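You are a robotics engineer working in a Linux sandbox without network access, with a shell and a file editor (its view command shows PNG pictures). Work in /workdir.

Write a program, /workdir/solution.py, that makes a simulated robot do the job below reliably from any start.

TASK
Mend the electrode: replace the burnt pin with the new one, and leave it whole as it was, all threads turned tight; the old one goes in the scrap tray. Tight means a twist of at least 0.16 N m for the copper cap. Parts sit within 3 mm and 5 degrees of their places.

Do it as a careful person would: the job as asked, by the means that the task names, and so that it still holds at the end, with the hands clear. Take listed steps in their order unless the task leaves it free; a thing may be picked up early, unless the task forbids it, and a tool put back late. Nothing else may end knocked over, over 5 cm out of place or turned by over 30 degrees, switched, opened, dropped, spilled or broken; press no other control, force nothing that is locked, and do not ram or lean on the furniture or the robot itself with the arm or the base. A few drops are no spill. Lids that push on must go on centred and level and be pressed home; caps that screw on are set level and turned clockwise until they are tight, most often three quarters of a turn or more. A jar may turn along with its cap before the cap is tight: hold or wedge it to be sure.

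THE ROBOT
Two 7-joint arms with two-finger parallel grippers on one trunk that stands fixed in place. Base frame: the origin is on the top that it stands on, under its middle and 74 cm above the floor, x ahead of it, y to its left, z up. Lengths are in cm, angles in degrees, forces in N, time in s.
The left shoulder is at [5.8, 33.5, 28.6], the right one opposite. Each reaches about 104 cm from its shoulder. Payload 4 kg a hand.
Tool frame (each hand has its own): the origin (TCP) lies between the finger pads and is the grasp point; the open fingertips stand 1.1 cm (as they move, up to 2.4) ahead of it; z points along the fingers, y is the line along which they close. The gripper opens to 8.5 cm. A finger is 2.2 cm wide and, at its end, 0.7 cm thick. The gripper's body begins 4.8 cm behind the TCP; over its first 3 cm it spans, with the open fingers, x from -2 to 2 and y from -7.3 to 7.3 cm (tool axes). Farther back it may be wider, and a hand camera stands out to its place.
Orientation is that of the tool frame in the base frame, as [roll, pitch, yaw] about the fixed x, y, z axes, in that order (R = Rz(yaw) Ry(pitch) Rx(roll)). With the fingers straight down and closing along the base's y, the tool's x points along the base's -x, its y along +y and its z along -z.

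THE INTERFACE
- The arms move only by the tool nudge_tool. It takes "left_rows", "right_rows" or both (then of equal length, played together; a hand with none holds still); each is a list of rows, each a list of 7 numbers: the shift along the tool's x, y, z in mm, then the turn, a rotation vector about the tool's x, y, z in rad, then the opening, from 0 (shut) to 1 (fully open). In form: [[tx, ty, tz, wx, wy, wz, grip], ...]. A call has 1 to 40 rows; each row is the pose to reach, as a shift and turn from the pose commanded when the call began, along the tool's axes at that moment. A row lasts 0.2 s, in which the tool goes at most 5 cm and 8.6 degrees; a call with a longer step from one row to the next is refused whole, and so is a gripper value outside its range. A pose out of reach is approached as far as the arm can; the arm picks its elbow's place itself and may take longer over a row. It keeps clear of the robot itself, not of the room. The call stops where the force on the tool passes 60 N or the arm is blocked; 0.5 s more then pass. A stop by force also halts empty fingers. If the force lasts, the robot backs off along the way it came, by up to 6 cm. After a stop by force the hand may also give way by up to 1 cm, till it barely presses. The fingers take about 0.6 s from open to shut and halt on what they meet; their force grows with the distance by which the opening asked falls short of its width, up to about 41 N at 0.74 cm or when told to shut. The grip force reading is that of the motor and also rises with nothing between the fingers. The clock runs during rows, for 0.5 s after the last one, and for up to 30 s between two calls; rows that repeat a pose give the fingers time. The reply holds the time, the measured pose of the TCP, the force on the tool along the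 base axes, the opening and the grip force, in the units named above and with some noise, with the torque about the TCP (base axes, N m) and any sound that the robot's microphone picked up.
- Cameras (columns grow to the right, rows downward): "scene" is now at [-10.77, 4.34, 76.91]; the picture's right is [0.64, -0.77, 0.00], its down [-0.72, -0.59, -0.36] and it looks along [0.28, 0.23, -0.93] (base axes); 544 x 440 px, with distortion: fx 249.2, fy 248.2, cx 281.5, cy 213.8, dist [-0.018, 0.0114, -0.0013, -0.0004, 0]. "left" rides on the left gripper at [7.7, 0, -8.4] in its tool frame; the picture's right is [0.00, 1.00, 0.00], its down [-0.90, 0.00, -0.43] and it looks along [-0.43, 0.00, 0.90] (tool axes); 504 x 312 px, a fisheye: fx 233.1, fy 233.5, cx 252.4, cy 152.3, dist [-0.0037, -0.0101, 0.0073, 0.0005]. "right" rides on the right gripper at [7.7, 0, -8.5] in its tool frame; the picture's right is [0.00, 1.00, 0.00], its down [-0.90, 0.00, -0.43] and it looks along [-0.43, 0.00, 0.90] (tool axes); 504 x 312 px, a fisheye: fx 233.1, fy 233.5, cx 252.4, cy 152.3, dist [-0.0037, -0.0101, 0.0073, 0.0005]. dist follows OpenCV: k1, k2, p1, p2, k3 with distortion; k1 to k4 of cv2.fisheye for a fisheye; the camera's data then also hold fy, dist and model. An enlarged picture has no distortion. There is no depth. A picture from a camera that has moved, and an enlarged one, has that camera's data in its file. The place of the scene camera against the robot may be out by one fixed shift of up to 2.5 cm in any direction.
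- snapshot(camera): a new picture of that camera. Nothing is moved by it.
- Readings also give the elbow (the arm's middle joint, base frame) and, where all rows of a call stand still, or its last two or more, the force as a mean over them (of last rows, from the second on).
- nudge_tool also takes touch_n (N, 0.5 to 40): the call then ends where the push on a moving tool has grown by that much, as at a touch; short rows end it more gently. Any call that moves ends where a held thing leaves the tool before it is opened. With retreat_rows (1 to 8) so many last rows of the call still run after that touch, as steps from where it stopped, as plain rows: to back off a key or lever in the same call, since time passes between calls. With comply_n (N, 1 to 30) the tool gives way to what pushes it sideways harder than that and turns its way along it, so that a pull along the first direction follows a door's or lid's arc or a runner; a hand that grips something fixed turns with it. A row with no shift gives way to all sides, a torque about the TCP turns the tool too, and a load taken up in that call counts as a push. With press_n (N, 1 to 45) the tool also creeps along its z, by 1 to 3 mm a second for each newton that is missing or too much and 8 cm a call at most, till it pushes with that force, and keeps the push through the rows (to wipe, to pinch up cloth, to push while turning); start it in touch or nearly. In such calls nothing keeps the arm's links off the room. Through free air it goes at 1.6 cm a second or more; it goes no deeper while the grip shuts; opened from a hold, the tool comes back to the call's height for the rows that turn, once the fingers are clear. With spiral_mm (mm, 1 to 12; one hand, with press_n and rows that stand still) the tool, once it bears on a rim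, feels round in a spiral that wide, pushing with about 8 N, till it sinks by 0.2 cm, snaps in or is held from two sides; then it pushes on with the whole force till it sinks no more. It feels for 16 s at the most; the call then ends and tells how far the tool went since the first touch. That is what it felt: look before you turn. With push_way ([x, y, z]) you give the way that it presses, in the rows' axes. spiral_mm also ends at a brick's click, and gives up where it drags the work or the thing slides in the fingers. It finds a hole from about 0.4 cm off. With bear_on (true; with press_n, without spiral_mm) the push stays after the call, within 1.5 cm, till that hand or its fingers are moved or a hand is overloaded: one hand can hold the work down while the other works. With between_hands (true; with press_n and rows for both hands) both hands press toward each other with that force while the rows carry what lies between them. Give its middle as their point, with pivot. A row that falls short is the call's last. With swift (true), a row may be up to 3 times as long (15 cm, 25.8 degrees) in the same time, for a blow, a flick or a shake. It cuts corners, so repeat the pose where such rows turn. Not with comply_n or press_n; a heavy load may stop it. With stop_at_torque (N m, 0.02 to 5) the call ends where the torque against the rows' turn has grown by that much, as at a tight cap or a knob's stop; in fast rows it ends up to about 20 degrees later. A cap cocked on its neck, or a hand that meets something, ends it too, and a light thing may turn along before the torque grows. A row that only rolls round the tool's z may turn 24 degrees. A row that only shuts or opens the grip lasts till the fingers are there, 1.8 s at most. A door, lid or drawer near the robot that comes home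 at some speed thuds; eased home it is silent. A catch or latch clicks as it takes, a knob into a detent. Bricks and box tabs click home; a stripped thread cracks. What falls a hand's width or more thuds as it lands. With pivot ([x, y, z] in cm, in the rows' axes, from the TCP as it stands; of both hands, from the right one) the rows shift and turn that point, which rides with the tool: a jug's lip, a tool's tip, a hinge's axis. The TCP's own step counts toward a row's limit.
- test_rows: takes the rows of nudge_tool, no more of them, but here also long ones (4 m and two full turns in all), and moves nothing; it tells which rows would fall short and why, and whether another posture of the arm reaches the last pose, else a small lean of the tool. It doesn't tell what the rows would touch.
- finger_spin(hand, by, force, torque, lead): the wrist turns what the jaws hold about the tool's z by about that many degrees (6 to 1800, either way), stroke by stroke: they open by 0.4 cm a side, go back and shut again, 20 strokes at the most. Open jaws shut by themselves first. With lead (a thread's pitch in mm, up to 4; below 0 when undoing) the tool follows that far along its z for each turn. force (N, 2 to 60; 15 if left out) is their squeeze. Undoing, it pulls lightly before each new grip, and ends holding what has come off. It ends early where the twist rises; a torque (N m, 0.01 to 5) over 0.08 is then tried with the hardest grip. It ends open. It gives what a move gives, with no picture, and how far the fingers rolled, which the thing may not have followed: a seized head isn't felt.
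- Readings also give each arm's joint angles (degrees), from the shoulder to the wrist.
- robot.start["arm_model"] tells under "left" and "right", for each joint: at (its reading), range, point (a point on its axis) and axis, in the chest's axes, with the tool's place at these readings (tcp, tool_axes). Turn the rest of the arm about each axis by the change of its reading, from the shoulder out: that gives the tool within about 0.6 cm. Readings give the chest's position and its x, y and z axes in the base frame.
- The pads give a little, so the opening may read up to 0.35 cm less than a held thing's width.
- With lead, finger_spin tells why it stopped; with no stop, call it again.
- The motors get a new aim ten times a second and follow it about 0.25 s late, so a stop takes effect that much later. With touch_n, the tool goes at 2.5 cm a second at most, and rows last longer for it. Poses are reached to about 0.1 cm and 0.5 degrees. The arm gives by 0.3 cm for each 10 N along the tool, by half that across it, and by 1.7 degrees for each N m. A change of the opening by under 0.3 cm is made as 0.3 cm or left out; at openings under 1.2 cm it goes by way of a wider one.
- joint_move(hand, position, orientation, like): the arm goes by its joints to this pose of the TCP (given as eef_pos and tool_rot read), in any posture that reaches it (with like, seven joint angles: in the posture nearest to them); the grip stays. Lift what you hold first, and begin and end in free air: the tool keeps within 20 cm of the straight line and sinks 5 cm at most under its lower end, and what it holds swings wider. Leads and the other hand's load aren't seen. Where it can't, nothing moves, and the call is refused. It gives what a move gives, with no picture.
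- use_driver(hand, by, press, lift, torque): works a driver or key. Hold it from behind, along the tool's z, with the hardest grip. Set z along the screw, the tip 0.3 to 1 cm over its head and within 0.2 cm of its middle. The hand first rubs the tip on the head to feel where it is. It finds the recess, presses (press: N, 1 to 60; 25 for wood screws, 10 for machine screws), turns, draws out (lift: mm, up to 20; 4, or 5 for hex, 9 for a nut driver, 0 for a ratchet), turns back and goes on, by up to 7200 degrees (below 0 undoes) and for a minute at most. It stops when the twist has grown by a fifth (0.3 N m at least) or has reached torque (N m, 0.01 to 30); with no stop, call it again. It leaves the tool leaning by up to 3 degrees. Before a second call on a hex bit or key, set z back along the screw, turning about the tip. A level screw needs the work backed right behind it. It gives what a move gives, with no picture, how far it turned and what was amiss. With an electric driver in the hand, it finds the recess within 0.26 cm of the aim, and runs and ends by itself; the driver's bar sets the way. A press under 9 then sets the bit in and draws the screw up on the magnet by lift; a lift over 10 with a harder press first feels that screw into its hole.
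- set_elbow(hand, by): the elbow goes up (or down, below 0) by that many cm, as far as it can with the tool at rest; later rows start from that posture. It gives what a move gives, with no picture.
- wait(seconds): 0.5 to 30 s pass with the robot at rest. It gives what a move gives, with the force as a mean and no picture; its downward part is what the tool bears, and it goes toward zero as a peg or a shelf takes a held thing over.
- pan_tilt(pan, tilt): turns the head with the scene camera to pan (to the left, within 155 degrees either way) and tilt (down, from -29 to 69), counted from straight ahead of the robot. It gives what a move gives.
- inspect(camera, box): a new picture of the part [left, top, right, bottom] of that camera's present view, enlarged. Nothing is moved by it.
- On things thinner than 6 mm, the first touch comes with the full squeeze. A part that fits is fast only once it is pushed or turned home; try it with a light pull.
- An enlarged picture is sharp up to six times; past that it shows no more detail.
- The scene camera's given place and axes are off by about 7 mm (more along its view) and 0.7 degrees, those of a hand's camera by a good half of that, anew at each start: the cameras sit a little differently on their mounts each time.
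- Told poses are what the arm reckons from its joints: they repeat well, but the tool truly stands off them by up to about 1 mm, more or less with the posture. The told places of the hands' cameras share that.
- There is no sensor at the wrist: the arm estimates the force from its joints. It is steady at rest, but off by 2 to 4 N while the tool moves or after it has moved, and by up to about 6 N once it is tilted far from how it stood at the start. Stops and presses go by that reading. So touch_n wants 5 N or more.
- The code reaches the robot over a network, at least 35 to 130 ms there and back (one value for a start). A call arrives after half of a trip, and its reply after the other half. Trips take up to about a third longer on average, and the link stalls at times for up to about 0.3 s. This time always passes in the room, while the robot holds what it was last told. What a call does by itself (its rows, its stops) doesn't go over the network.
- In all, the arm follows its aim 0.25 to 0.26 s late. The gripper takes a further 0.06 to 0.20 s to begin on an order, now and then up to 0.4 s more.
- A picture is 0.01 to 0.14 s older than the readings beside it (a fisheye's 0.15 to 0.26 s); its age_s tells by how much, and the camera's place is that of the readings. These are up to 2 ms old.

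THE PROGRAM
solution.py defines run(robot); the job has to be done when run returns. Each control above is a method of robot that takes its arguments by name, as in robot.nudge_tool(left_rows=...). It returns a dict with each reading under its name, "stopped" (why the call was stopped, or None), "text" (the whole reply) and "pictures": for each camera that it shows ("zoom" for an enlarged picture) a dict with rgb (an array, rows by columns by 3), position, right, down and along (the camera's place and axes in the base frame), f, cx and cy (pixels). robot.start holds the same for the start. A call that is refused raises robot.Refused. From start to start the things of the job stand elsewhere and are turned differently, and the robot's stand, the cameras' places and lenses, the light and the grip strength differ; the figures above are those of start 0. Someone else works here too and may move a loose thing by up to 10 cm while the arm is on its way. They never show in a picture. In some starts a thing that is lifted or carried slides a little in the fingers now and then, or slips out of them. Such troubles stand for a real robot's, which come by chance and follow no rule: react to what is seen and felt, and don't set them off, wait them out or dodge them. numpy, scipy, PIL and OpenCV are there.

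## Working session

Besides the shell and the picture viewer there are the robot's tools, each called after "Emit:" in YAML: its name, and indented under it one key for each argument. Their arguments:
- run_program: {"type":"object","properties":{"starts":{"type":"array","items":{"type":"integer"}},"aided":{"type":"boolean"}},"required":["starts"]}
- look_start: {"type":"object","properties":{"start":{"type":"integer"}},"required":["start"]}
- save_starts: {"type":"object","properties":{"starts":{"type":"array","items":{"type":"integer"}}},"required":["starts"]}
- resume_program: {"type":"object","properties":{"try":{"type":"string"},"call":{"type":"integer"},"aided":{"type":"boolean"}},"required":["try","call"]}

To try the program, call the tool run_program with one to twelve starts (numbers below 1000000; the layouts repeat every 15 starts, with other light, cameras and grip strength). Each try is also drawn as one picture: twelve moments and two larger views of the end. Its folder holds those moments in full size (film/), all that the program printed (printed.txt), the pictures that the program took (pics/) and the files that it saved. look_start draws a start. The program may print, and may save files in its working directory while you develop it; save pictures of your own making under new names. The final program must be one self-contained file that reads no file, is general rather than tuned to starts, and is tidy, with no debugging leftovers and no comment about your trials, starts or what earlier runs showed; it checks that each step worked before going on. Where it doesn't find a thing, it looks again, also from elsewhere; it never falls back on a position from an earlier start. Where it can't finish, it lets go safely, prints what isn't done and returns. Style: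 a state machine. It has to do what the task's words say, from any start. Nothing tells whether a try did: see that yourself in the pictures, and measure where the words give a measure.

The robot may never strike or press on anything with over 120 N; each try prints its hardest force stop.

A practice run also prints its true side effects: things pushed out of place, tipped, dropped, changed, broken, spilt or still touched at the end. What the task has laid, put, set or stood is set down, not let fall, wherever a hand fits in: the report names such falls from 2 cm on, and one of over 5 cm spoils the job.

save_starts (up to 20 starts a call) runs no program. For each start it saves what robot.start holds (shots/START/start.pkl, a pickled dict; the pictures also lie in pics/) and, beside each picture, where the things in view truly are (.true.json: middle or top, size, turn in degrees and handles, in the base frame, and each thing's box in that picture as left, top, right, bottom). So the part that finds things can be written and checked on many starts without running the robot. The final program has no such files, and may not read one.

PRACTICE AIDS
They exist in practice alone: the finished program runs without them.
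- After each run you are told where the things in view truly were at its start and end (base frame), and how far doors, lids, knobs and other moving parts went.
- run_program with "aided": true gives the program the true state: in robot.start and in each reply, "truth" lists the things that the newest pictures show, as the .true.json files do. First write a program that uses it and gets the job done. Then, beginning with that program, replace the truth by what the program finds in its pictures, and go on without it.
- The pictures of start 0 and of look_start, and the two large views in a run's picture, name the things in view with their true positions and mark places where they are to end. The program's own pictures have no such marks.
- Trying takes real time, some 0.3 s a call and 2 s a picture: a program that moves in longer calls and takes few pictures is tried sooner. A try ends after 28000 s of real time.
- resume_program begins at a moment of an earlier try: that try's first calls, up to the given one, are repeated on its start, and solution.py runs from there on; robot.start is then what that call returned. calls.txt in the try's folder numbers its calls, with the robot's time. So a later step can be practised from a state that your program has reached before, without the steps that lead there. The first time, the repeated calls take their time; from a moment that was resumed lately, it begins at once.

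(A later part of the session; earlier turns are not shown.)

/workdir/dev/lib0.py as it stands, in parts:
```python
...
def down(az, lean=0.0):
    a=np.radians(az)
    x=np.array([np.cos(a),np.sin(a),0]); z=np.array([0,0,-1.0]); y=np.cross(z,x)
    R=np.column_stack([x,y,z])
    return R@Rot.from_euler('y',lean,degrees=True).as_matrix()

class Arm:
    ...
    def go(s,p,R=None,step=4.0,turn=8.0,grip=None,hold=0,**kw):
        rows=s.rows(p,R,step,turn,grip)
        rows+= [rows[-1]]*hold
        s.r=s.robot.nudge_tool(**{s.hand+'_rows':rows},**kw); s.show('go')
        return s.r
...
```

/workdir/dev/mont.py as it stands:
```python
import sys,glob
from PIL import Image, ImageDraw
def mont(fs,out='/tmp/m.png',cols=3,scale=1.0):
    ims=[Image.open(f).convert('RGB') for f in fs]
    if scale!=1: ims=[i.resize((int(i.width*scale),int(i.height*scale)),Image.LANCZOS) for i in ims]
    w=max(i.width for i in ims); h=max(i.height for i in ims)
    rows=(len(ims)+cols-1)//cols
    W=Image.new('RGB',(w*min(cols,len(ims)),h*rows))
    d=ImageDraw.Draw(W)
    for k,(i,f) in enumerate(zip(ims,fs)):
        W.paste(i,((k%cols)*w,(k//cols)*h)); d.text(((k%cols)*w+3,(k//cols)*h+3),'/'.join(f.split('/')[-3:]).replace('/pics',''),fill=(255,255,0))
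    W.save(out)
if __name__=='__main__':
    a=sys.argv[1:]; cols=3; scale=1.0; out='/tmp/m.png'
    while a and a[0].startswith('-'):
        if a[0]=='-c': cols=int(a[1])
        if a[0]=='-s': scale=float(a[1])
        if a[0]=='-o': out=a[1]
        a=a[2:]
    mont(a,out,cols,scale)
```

Emit:
run_program:
  starts: [0]
  aided: true

```text
start 0: the program ran to its end; ended at 29 s after 27 calls; force stops 0; side effects: none; picture: runs/009_start0/film.png
truly, at the start (base frame, cm): pin middle [14.7, 25.6, 2.8], turned -63.0 degrees; copper cap middle [19.5, 23.0, 8.5], turned 90.0 degrees; burnt pin middle [19.5, 23.0, 9.1], turned 90.0 degrees; scrap top [20.5, 7.0, 0.4], turned 90.0 degrees; scrap tray middle [20.5, 7.0, 1.4], turned 90.0 degrees; pin stand middle [21.5, 38.0, 0.8], turned 90.0 degrees
truly, at the end (base frame, cm): pin middle [14.7, 25.6, 2.8], turned -63.0 degrees; copper cap middle [19.5, 23.0, 8.5], turned 90.0 degrees; burnt pin middle [19.5, 23.0, 9.1], turned 90.0 degrees; scrap top [20.5, 7.0, 0.4], turned 90.0 degrees; scrap tray middle [20.5, 7.0, 1.4], turned 90.0 degrees; pin stand middle [21.5, 38.0, 0.8], turned 90.0 degrees; welded offcut middle [24.5, -41.0, 1.1], turned 96.0 degrees
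11.8, -6.6, 57.9, -54.9] stop None
   >> right joints allow a turn about the tool's z of: [160.0, -240.0]
grip t 7.5 p [22.0, -2.01, 21.92] rot [179.7, -0.2, 0.0] F [1.3, 0.8, -1.5] T [0.17, 0.42, 0.04] w 8.51 gf 0.1 q [87.0, 12.1, 29.2, 111.8, -6.6, 57.9, -54.8] stop None
   >> right joints allow a turn about the tool's z of: [160.0, -240.0]
grip t 9.2 p [21.99, -2.01, 21.91] rot [179.7, -0.2, 0.0] F [1.1, 0.8, -1.5] T [0.18, 0.38, 0.04] w 5.12 gf 0.1 q [87.0, 12.1, 29.2, 111.8, -6.6, 57.9, -54.8] stop None
   >> right joints allow a turn about the tool's z of: [160.0, -240.0]
grip t 10.8 p [21.99, -2.01, 21.91] rot [179.7, -0.2, 0.0] F [1.3, 0.6, -1.1] T [0.2, 0.44, 0.04] w 2.53 gf 0.1 q [87.0, 12.1, 29.2, 111.8, -6.6, 57.9, -54.8] stop None
   >> right joints allow a turn about the tool's z of: [160.0, -240.0]
grip t 12.3 p [21.99, -2.01, 21.91] rot [179.7, -0.2, 0.0] F [1.2, 0.7, -1.3] T [0.18, 0.41, 0.05] w 0.0 gf 30.8 q [87.0, 12.1, 29.2, 111.8, -6.6, 57.9, -54.8] stop None
   >> right joints allow a turn about the tool's z of: [160.0, -240.0]
go t 13.9 p [30.01, 0.0, 15.0] rot [-179.9, 0.1, 0.0] F [0.8, 0.8, -0.4] T [0.04, 0.26, -0.04] w 2.59 gf 0.0 q [73.4, 25.6, 27.2, 108.2, -15.2, 49.8, -38.6] stop None
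   >> right joints allow a turn about the tool's z of: [190.0, -290.0]
go t 16.9 p [41.98, 55.0, 30.03] rot [-179.9, -0.2, 89.9] F [0.0, 0.4, 0.8] T [0.02, 0.04, 0.14] w 8.51 gf 0.1 q [-26.3, 16.1, 6.9, 88.7, -1.8, 75.3, -56.5] stop None
   >> left joints allow a turn about the tool's z of: [290.0, -130.0]
go t 19.8 p [42.02, 50.02, 25.0] rot [179.9, 0.0, 0.0] F [0.1, 0.2, 0.1] T [-0.13, 0.02, 0.09] w 8.51 gf 0.0 q [-32.5, 16.0, -8.9, 98.9, 2.6, 65.4, 22.8] stop None
   >> left joints allow a turn about the tool's z of: [220.0, -210.0]
go t 22.8 p [37.99, 39.95, 22.0] rot [-179.8, 0.2, -89.9] F [0.2, -0.1, 0.0] T [-0.03, 0.16, 0.04] w 8.51 gf 0.0 q [-37.4, 10.6, -29.0, 113.8, 6.3, 56.8, 95.3] stop None
   >> left joints allow a turn about the tool's z of: [150.0, -280.0]
go t 25.3 p [36.04, 27.98, 16.09] rot [179.7, -60.3, -89.8] F [-0.4, 0.8, 0.3] T [-0.01, -0.01, -0.13] w 8.51 gf 0.0 q [-63.0, 47.4, -38.9, 120.1, -29.3, 56.0, 140.6] stop None
   >> left joints allow a turn about the tool's z of: [150.0, -360.0]
go t 28.8 p [30.0, -0.01, 15.0] rot [180.0, -0.2, 90.1] F [-0.1, 0.7, -0.4] T [0.16, 0.14, -0.12] w 2.59 gf 0.0 q [57.7, 24.2, 5.5, 107.7, -3.1, 48.1, 39.4] stop None
   >> right joints allow a turn about the tool's z of: [280.0, -200.0]
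```

```bash
cd /workdir; head -2 runs/009_start0/printed.txt | cut -c1-900; ls runs/009_start0/pics/*.png | xargs -n1 basename | tr '\n' ' '; python3 dev/mont.py -c 3 $(ls runs/009_start0/pics/*zoom.png | sed -n '1,4p;6,7p')
```

```text
{'stopped': None, 'text': 'every row is in reach', 'every row is in reach': '', 'truth': [{'name': 'pin', 'centre': [14.7, 25.6, 2.8], 'size': [1.4, 1.4, 5.6], 'yaw': -63.0, 'tilt': 0, 'foot_top_z': [0.0, 5.6]}, {'name': 'copper cap', 'centre': [19.5, 23.0, 8.5], 'size': [3.0, 3.5, 3.5], 'yaw': 90.0, 'tilt': 0, 'foot_top_z': [6.7, 10.2]}, {'name': 'burnt pin', 'centre': [19.5, 23.0, 9.1], 'size': [1.4, 1.4, 5.6], 'yaw': 90.0, 'tilt': 0, 'foot_top_z': [6.3, 11.9]}, {'name': 'scrap', 'top': [20.5, 7.0, 0.4], 'size': [12.4, 9.4], 'yaw': 90.0}, {'name': 'scrap tray', 'centre': [20.5, 7.0, 1.4], 'size': [13.0, 10.0, 2.8], 'yaw': 90.0, 'tilt': 0, 'foot_top_z': [0.0, 2.8]}, {'name': 'pin stand', 'centre': [21.5, 38.0, 0.8], 'size': [10.0, 5.0, 1.6], 'yaw': 90.0, 'tilt': 0, 'foot_top_z': [0.0, 1.6]}], 'pictures': {}}
{'stopped': None, 'text': 'right hand would fall short: row 1 (row 1: joint 4 at its end (1 is at the shoulder); short by 11.8 cm and 22.0 degrees; no clear posture reaches the last pose from here; it does with the tool turned by [-5.0, 30.0, 0.0] degrees about the base axes)', 'right hand would fall short': 'row 1 (row 1: joint 4 at its end (1 is at the shoulder); short by 11.8 cm and 22.0 degrees; no clear posture reaches the last pose from here; it does with the tool turned by [-5.0, 30.0, 0.0] degrees about the base axes)', 'truth': [{'name': 'pin', 'centre': [14.7, 25.6, 2.8], 'size': [1.4, 1.4, 5.6], 'yaw': -63.0, 'tilt': 0, 'foot_top_z': [0.0, 5.6]}, {'name': 'copper cap', 'centre': [19.5, 23.0, 8.5], 'size': [3.0, 3.5, 3.5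], 'yaw': 90.0, 'tilt': 0, 'foot_top_z': [6.7, 10.2]}, {'name': 'burnt pin', 'centre': [19.5, 23.0, 9.1], 'size': [1.4, 1.4, 5.6], 'yaw': 90.0, 'tilt': 0, 'foot
000_left.png 000_right.png 000_scene.png 007_right.png 008_zoom.png 009_zoom.png 011_right.png 012_zoom.png 014_right.png 015_zoom.png 018_right.png 019_zoom.png 027_left.png 028_zoom.png 030_left.png 031_zoom.png 
```

View /tmp/m.png

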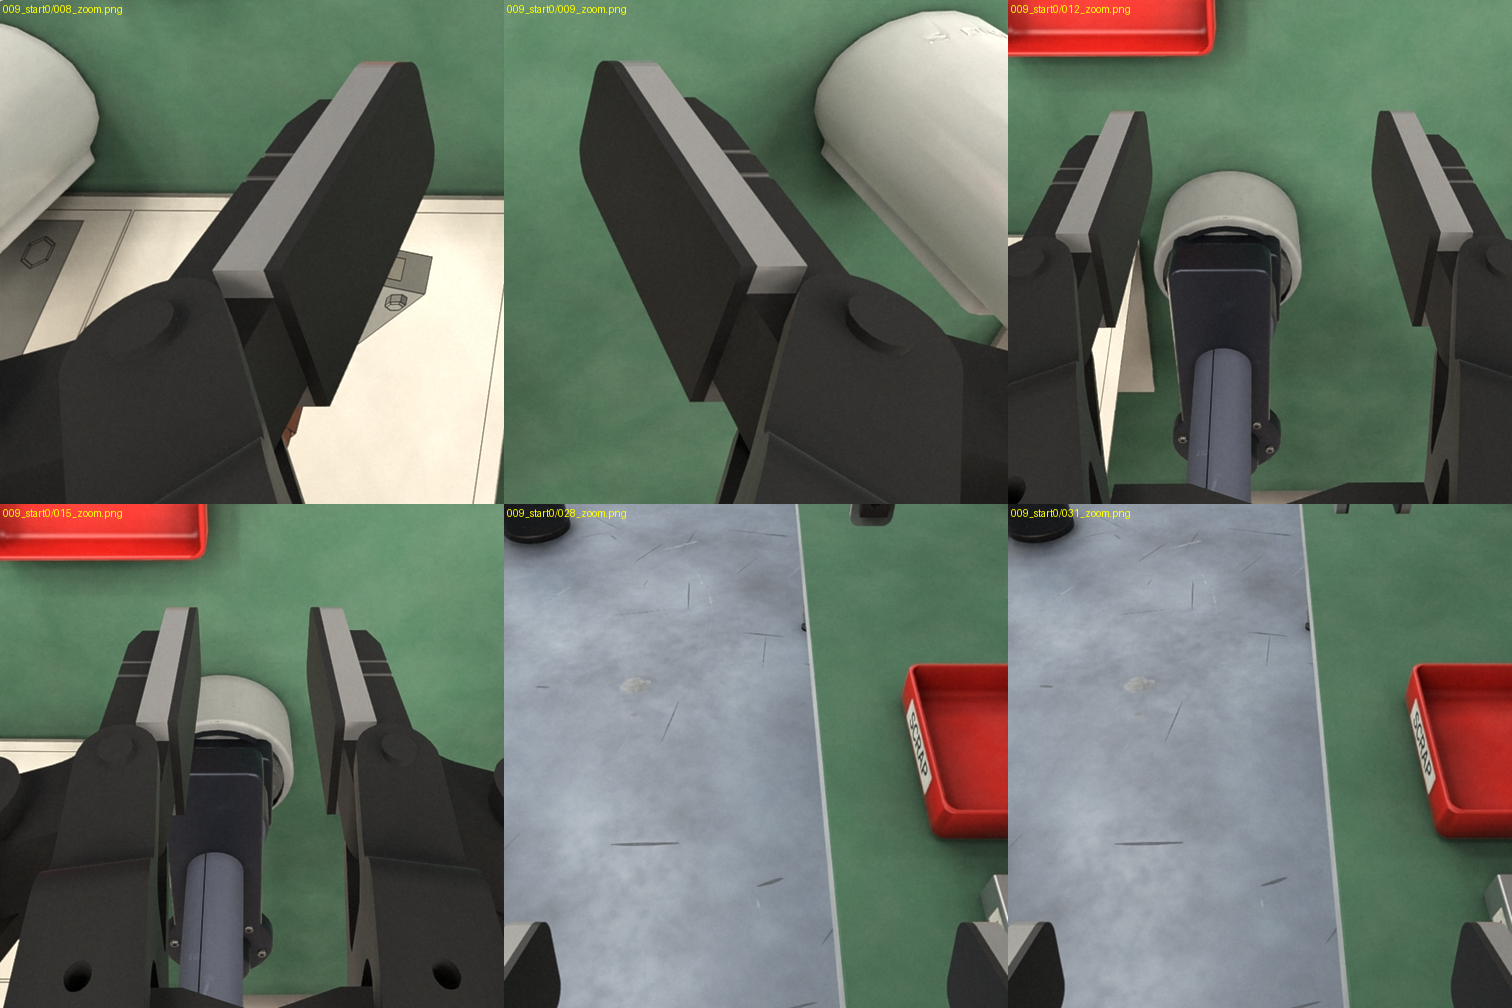

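```bash
cd /workdir; cat dev/lib0.py > solution.py; cat >> solution.py <<'EOF'

def run(robot):
    A=Arm(robot,'right'); B=Arm(robot,'left')
    A.go([30,0,9],down(0),hold=2,grip=0.3)
    B.r=A.r
    B.go([36,24,20],down(-90,85),hold=2)
    robot.snapshot(camera='left')
    robot.inspect(camera='left',box=[140,0,365,200])
    A.r=B.r
    A.go([30,0,9],down(90),hold=2,grip=0.3)
    robot.inspect(camera='left',box=[140,0,365,200])
    A.go([36,-20,20],down(90),hold=2,grip=0.3)
    B.r=A.r
    B.go([26,12,18],down(-150,65),hold=2)
    robot.snapshot(camera='left')
EOF
```

```text
(no output)
```

Emit:
resume_program:
  try: "009_start0"
  call: 27

```text
start 0: the program ran to its end; ended at 42 s after 9 calls; force stops 0; side effects: none; picture: runs/010_start0/film.png
truly, at the start (base frame, cm): pin middle [14.7, 25.6, 2.8], turned -63.0 degrees; copper cap middle [19.5, 23.0, 8.5], turned 90.0 degrees; burnt pin middle [19.5, 23.0, 9.1], turned 90.0 degrees; scrap top [20.5, 7.0, 0.4], turned 90.0 degrees; scrap tray middle [20.5, 7.0, 1.4], turned 90.0 degrees; pin stand middle [21.5, 38.0, 0.8], turned 90.0 degrees
truly, at the end (base frame, cm): pin middle [14.7, 25.6, 2.8], turned -63.0 degrees; copper cap middle [19.5, 23.0, 8.5], turned 90.0 degrees; burnt pin middle [19.5, 23.0, 9.1], turned 90.0 degrees; scrap top [20.5, 7.0, 0.4], turned 90.0 degrees; scrap tray middle [20.5, 7.0, 1.4], turned 90.0 degrees; welded offcut middle [24.5, -41.0, 1.1], turned 96.0 degrees; pin stand middle [21.5, 38.0, 0.8], turned 90.0 degrees; red puck middle [16.5, -41.0, 1.0], turned 90.0 degrees; electrode leaflet middle [-10.2, 28.2, 13.3], turned 89.0 degrees; sample box lid flap middle [15.5, -49.3, 0.2], turned to 0.0 degrees (shut 90.0, open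 0.0); sample box right lid wing middle [24.8, -55.9, 0.2], turned to 0.0 degrees (shut 90.0, open 0.0)
truly, parts that move: sample box lid flap turns from 90 (shut) to 0 (open) degrees: 0 at the start, 0 to 0 on the way, 0 at the end; sample box right lid wing turns from 90 (shut) to 0 (open) degrees: 0 at the start, 0 to 0 on the way, 0 at the end
go t 32.2 p [29.99, 0.04, 8.97] rot [-179.9, 0.2, -0.2] F [0.7, 0.9, 0.2] T [0.05, 0.26, 0.13] w 2.59 gf 0.1 q [72.9, 32.4, 27.3, 112.0, -22.4, 40.8, -32.3] stop None
   >> right joints allow a turn about the tool's z of: [180.0, -290.0]
go t 34.0 p [36.0, 24.02, 20.02] rot [-179.1, -84.7, -90.9] F [0.4, 0.6, -0.3] T [0.01, -0.06, -0.31] w 8.51 gf 0.1 q [-65.7, 64.2, -42.8, 119.6, -35.4, 62.2, 148.1] stop None
   >> left joints allow a turn about the tool's z of: [120.0, -360.0]
go t 37.4 p [30.0, -0.1, 9.0] rot [179.6, 0.1, 90.1] F [0.5, 0.6, -0.1] T [0.15, 0.21, 0.05] w 2.59 gf 0.0 q [55.6, 30.5, 2.3, 111.8, -1.3, 37.6, 37.5] stop None
   >> right joints allow a turn about the tool's z of: [270.0, -200.0]
go t 39.6 p [35.97, -20.01, 20.03] rot [-179.9, 0.2, 89.8] F [0.8, 0.6, -0.1] T [0.07, 0.29, -0.02] w 2.59 gf 0.1 q [27.6, 10.5, 5.0, 116.7, -1.0, 53.1, 67.7] stop None
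   >> right joints allow a turn about the tool's z of: [320.0, -110.0]
go t 42.1 p [25.98, 11.98, 17.98] rot [-179.9, -65.0, -150.1] F [-0.9, 0.5, 3.3] T [0.28, -0.38, 0.18] w 8.51 gf 0.1 q [-20.1, 55.9, -46.6, 105.2, -13.0, 74.5, 132.0] stop None
   >> left joints allow a turn about the tool's z of: [140.0, -360.0]
```

```bash
cd /workdir; python3 dev/mont.py -c 3 $(ls runs/010_start0/pics/*.png | grep -v 000_ | tail -3)
```

```text
(no output)
```

View /tmp/m.png

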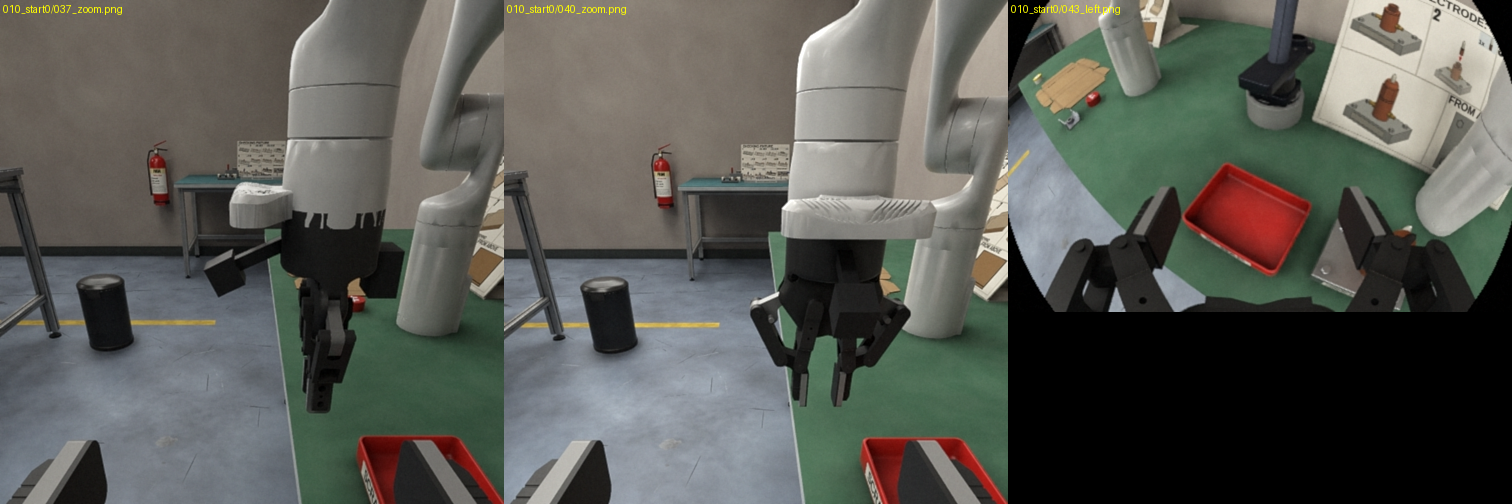

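```bash
cd /workdir; cat > dev/lib1.py <<'EOF'
import numpy as np, pickle
from scipy.spatial.transform import Rotation as Rot

def rot_of(rpy): return Rot.from_euler('xyz', rpy, degrees=True).as_matrix()
def wrap(a): return (a+180.0)%360.0-180.0
def orient(az, swing=(0.0,0.0)):
    a=np.radians(az)
    R=np.array([[np.cos(a),np.sin(a),0],[np.sin(a),-np.cos(a),0],[0,0,-1.0]])
    return Rot.from_rotvec(np.radians([swing[0],swing[1],0])).as_matrix()@R
def split(R):
    ax=np.cross([0,0,-1.0],R[:,2]); n=np.linalg.norm(ax)
    sw=ax/max(n,1e-12)*np.arctan2(n,-R[2,2])
    x=Rot.from_rotvec(-sw).as_matrix()@R[:,0]
    return np.degrees(np.arctan2(x[1],x[0])), np.degrees(sw[:2])
def lean(az,deg):
    R=orient(az)
    return Rot.from_rotvec(R[:,1]*np.radians(deg)).as_matrix()@R

class Hand:
    def __init__(s, robot, name):
        s.robot=robot; s.name=name; s.r=robot.start
        s.grip=min(1.0,s.r[name+'_grip_width']/8.5)
        if s.r[name+'_gripper_force']>10: s.grip=0.0
        s.base=np.array([6.0,33.0 if name=='left' else -33.0]); s.sign=-1 if name=='left' else 1
        s.sync(); s.shots=[]
    def get(s,k): return np.array(s.r[s.name+'_'+k])
    def sync(s): s.p=s.get('eef_pos').astype(float); s.R=rot_of(s.get('tool_rot'))
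    def radial(s,p): return np.degrees(np.arctan2(p[1]-s.base[1],p[0]-s.base[0]))
    def show(s,tag=''):
        h=s.name; r=s.r
        print(tag,'t',r['clock'],'p',r[h+'_eef_pos'],'rot',r[h+'_tool_rot'],'F',r[h+'_force'],'T',r[h+'_torque'],'w',r[h+'_grip_width'],'gf',r[h+'_gripper_force'],'q',r[h+'_joint angles'])
        extra=[l for l in r['text'].split('\n') if not l.startswith(('left_','right_','clock','chest','head')) and 'joints allow' not in l]
        if extra: print('   >>',' | '.join(extra))
    def poses(s,p,R,step,turn):
        az0,sw0=split(s.R); az1,sw1=split(R)
        j=s.get('joint angles')[6]*s.sign
        want=az0-j+wrap(s.radial(p)-s.radial(s.p))
        az1=want+wrap(az1-want)
        n=int(max(1,np.ceil(np.linalg.norm(p-s.p)/step-1e-6),np.ceil((abs(az1-az0)+np.linalg.norm(sw1-sw0))/turn-1e-6)))
        return [(s.p+(p-s.p)*k/n,orient(az0+(az1-az0)*k/n,sw0+(sw1-sw0)*k/n)) for k in range(1,n+1)]
    def play(s,poses,**kw):
        rows=[[*(s.R.T@(p-s.p)*10).tolist(),*Rot.from_matrix(s.R.T@R).as_rotvec().tolist(),s.grip] for p,R in poses]
        s.r=s.robot.nudge_tool(**{s.name+'_rows':rows},**kw); s.show('go')
        s.p,s.R=poses[-1]
        if s.r['stopped'] or 'out of reach' in s.r['text'] or 'press_n' in kw:
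            s.sync(); return False
        return True
    def go(s,p,R=None,step=4.5,turn=8.3,grip=None,hold=1,**kw):
        if grip is not None: s.grip=grip
        ps=s.poses(np.array(p,float),s.R if R is None else R,step,turn)
        ps+=[ps[-1]]*hold
        while ps:
            n=len(ps) if len(ps)<=21 or turn<4 and len(ps)<=40 or R is None and len(ps)<=40 else 19
            if not s.play(ps[:n],**kw): return False
            ps=ps[n:]
        return True
    def roll(s,deg,step=20.0,**kw):
        n=int(np.ceil(abs(deg)/step))
        return s.play([(s.p,s.R@Rot.from_rotvec([0,0,np.radians(deg*k/n)]).as_matrix()) for k in range(1,n+1)],**kw)
    def setgrip(s,g,n=1):
        s.grip=g; s.play([(s.p,s.R)]*n)
    def call(s,name,**kw):
        s.r=getattr(s.robot,name)(**kw); s.show(name); s.sync(); return s.r
    def ready(s,p,az):
        R=orient(az); rad=s.radial(p)
        like=[s.sign*rad,20,0,90,0,70,s.sign*wrap(az-rad)]
        try:
            s.call('joint_move',hand=s.name,position=list(p),orientation=Rot.from_matrix(R).as_euler('xyz',degrees=True).tolist(),like=[float(v) for v in like])
        except s.robot.Refused as e:
            print('REFUSED',e); s.go(p,R)
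    def keep(s,r,tag,key):
        pic=dict(r['pictures'][key]); pic.update(tag=tag,hand=s.name,tcp=s.get('eef_pos'),rot=s.get('tool_rot'),width=s.get('grip_width'),truth=r.get('truth'))
        s.shots.append(pic); return pic
    def snap(s,tag):
        s.full=s.keep(s.robot.snapshot(camera=s.name),tag,s.name); return s.full
    def zoom(s,tag,box):
        return s.keep(s.robot.inspect(camera=s.name,box=[int(round(v)) for v in box]),tag,'zoom')
    def zoom_at(s,tag,P,half):
        R=rot_of(s.get('tool_rot')); c=s.get('eef_pos')+R@[7.7,0,-8.45]
        v=R.T@(np.array(P)-c); x,y,z=v[1],-0.902*v[0]-0.431*v[2],-0.431*v[0]+0.902*v[2]
        r=np.hypot(x,y); th=np.arctan2(r,z)
        u,w=252.4+233*th*x/r,152.3+233*th*y/r; h=max(30,233*half/np.linalg.norm(v))
        return s.zoom(tag,[max(0,u-h),max(0,w-h),min(504,u+h),min(312,w+h)])
    def dump(s): pickle.dump(s.shots,open('shots_%s.pkl'%s.name,'wb'))
def tr(r,names=('pin','copper cap','burnt pin')):
    for t in r.get('truth') or []:
        if t['name'] in names: print('      ',t['name'],t['centre'],'yaw',t['yaw'],'tilt',t['tilt'],t['foot_top_z'])
def where(r,name):
    return np.array([t['centre'] for t in r['truth'] if t['name']==name][0])
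EOF
cat dev/lib1.py > solution.py; cat >> solution.py <<'EOF'

def run(robot):
    L=Hand(robot,'left'); Rr=Hand(robot,'right')
    E=where(robot.start,'copper cap'); P=where(robot.start,'pin')
    A,B=(Rr,L) if E[1]>5 else (L,Rr)
    B.ready([38,-48*B.sign,34],0)
    A.ready([28,-5*A.sign,28],0)
    A.go(A.p,hold=1)
    A.snap('survey')
    A.go([E[0]+4,E[1],24],orient(0))
    A.snap('survey2')
    A.zoom('fl',[105,180,190,265]); A.zoom('fr',[315,180,400,265])
    for az,z in ((0,20),(0,15),(60*A.sign,15),(120*A.sign,15),(180,15)):
        A.go([E[0],E[1],z],orient(az),hold=2)
        A.snap('efull'); A.zoom_at('e',[E[0],E[1],6.5],7 if z==20 else 4.5)
    A.go([E[0],E[1],18],orient(60*A.sign))
    A.go([P[0],P[1],18],orient(60*A.sign),hold=2)
    A.snap('pfull'); A.zoom_at('p',P,4)
    A.dump()
EOF
```

```text
(no output)
```

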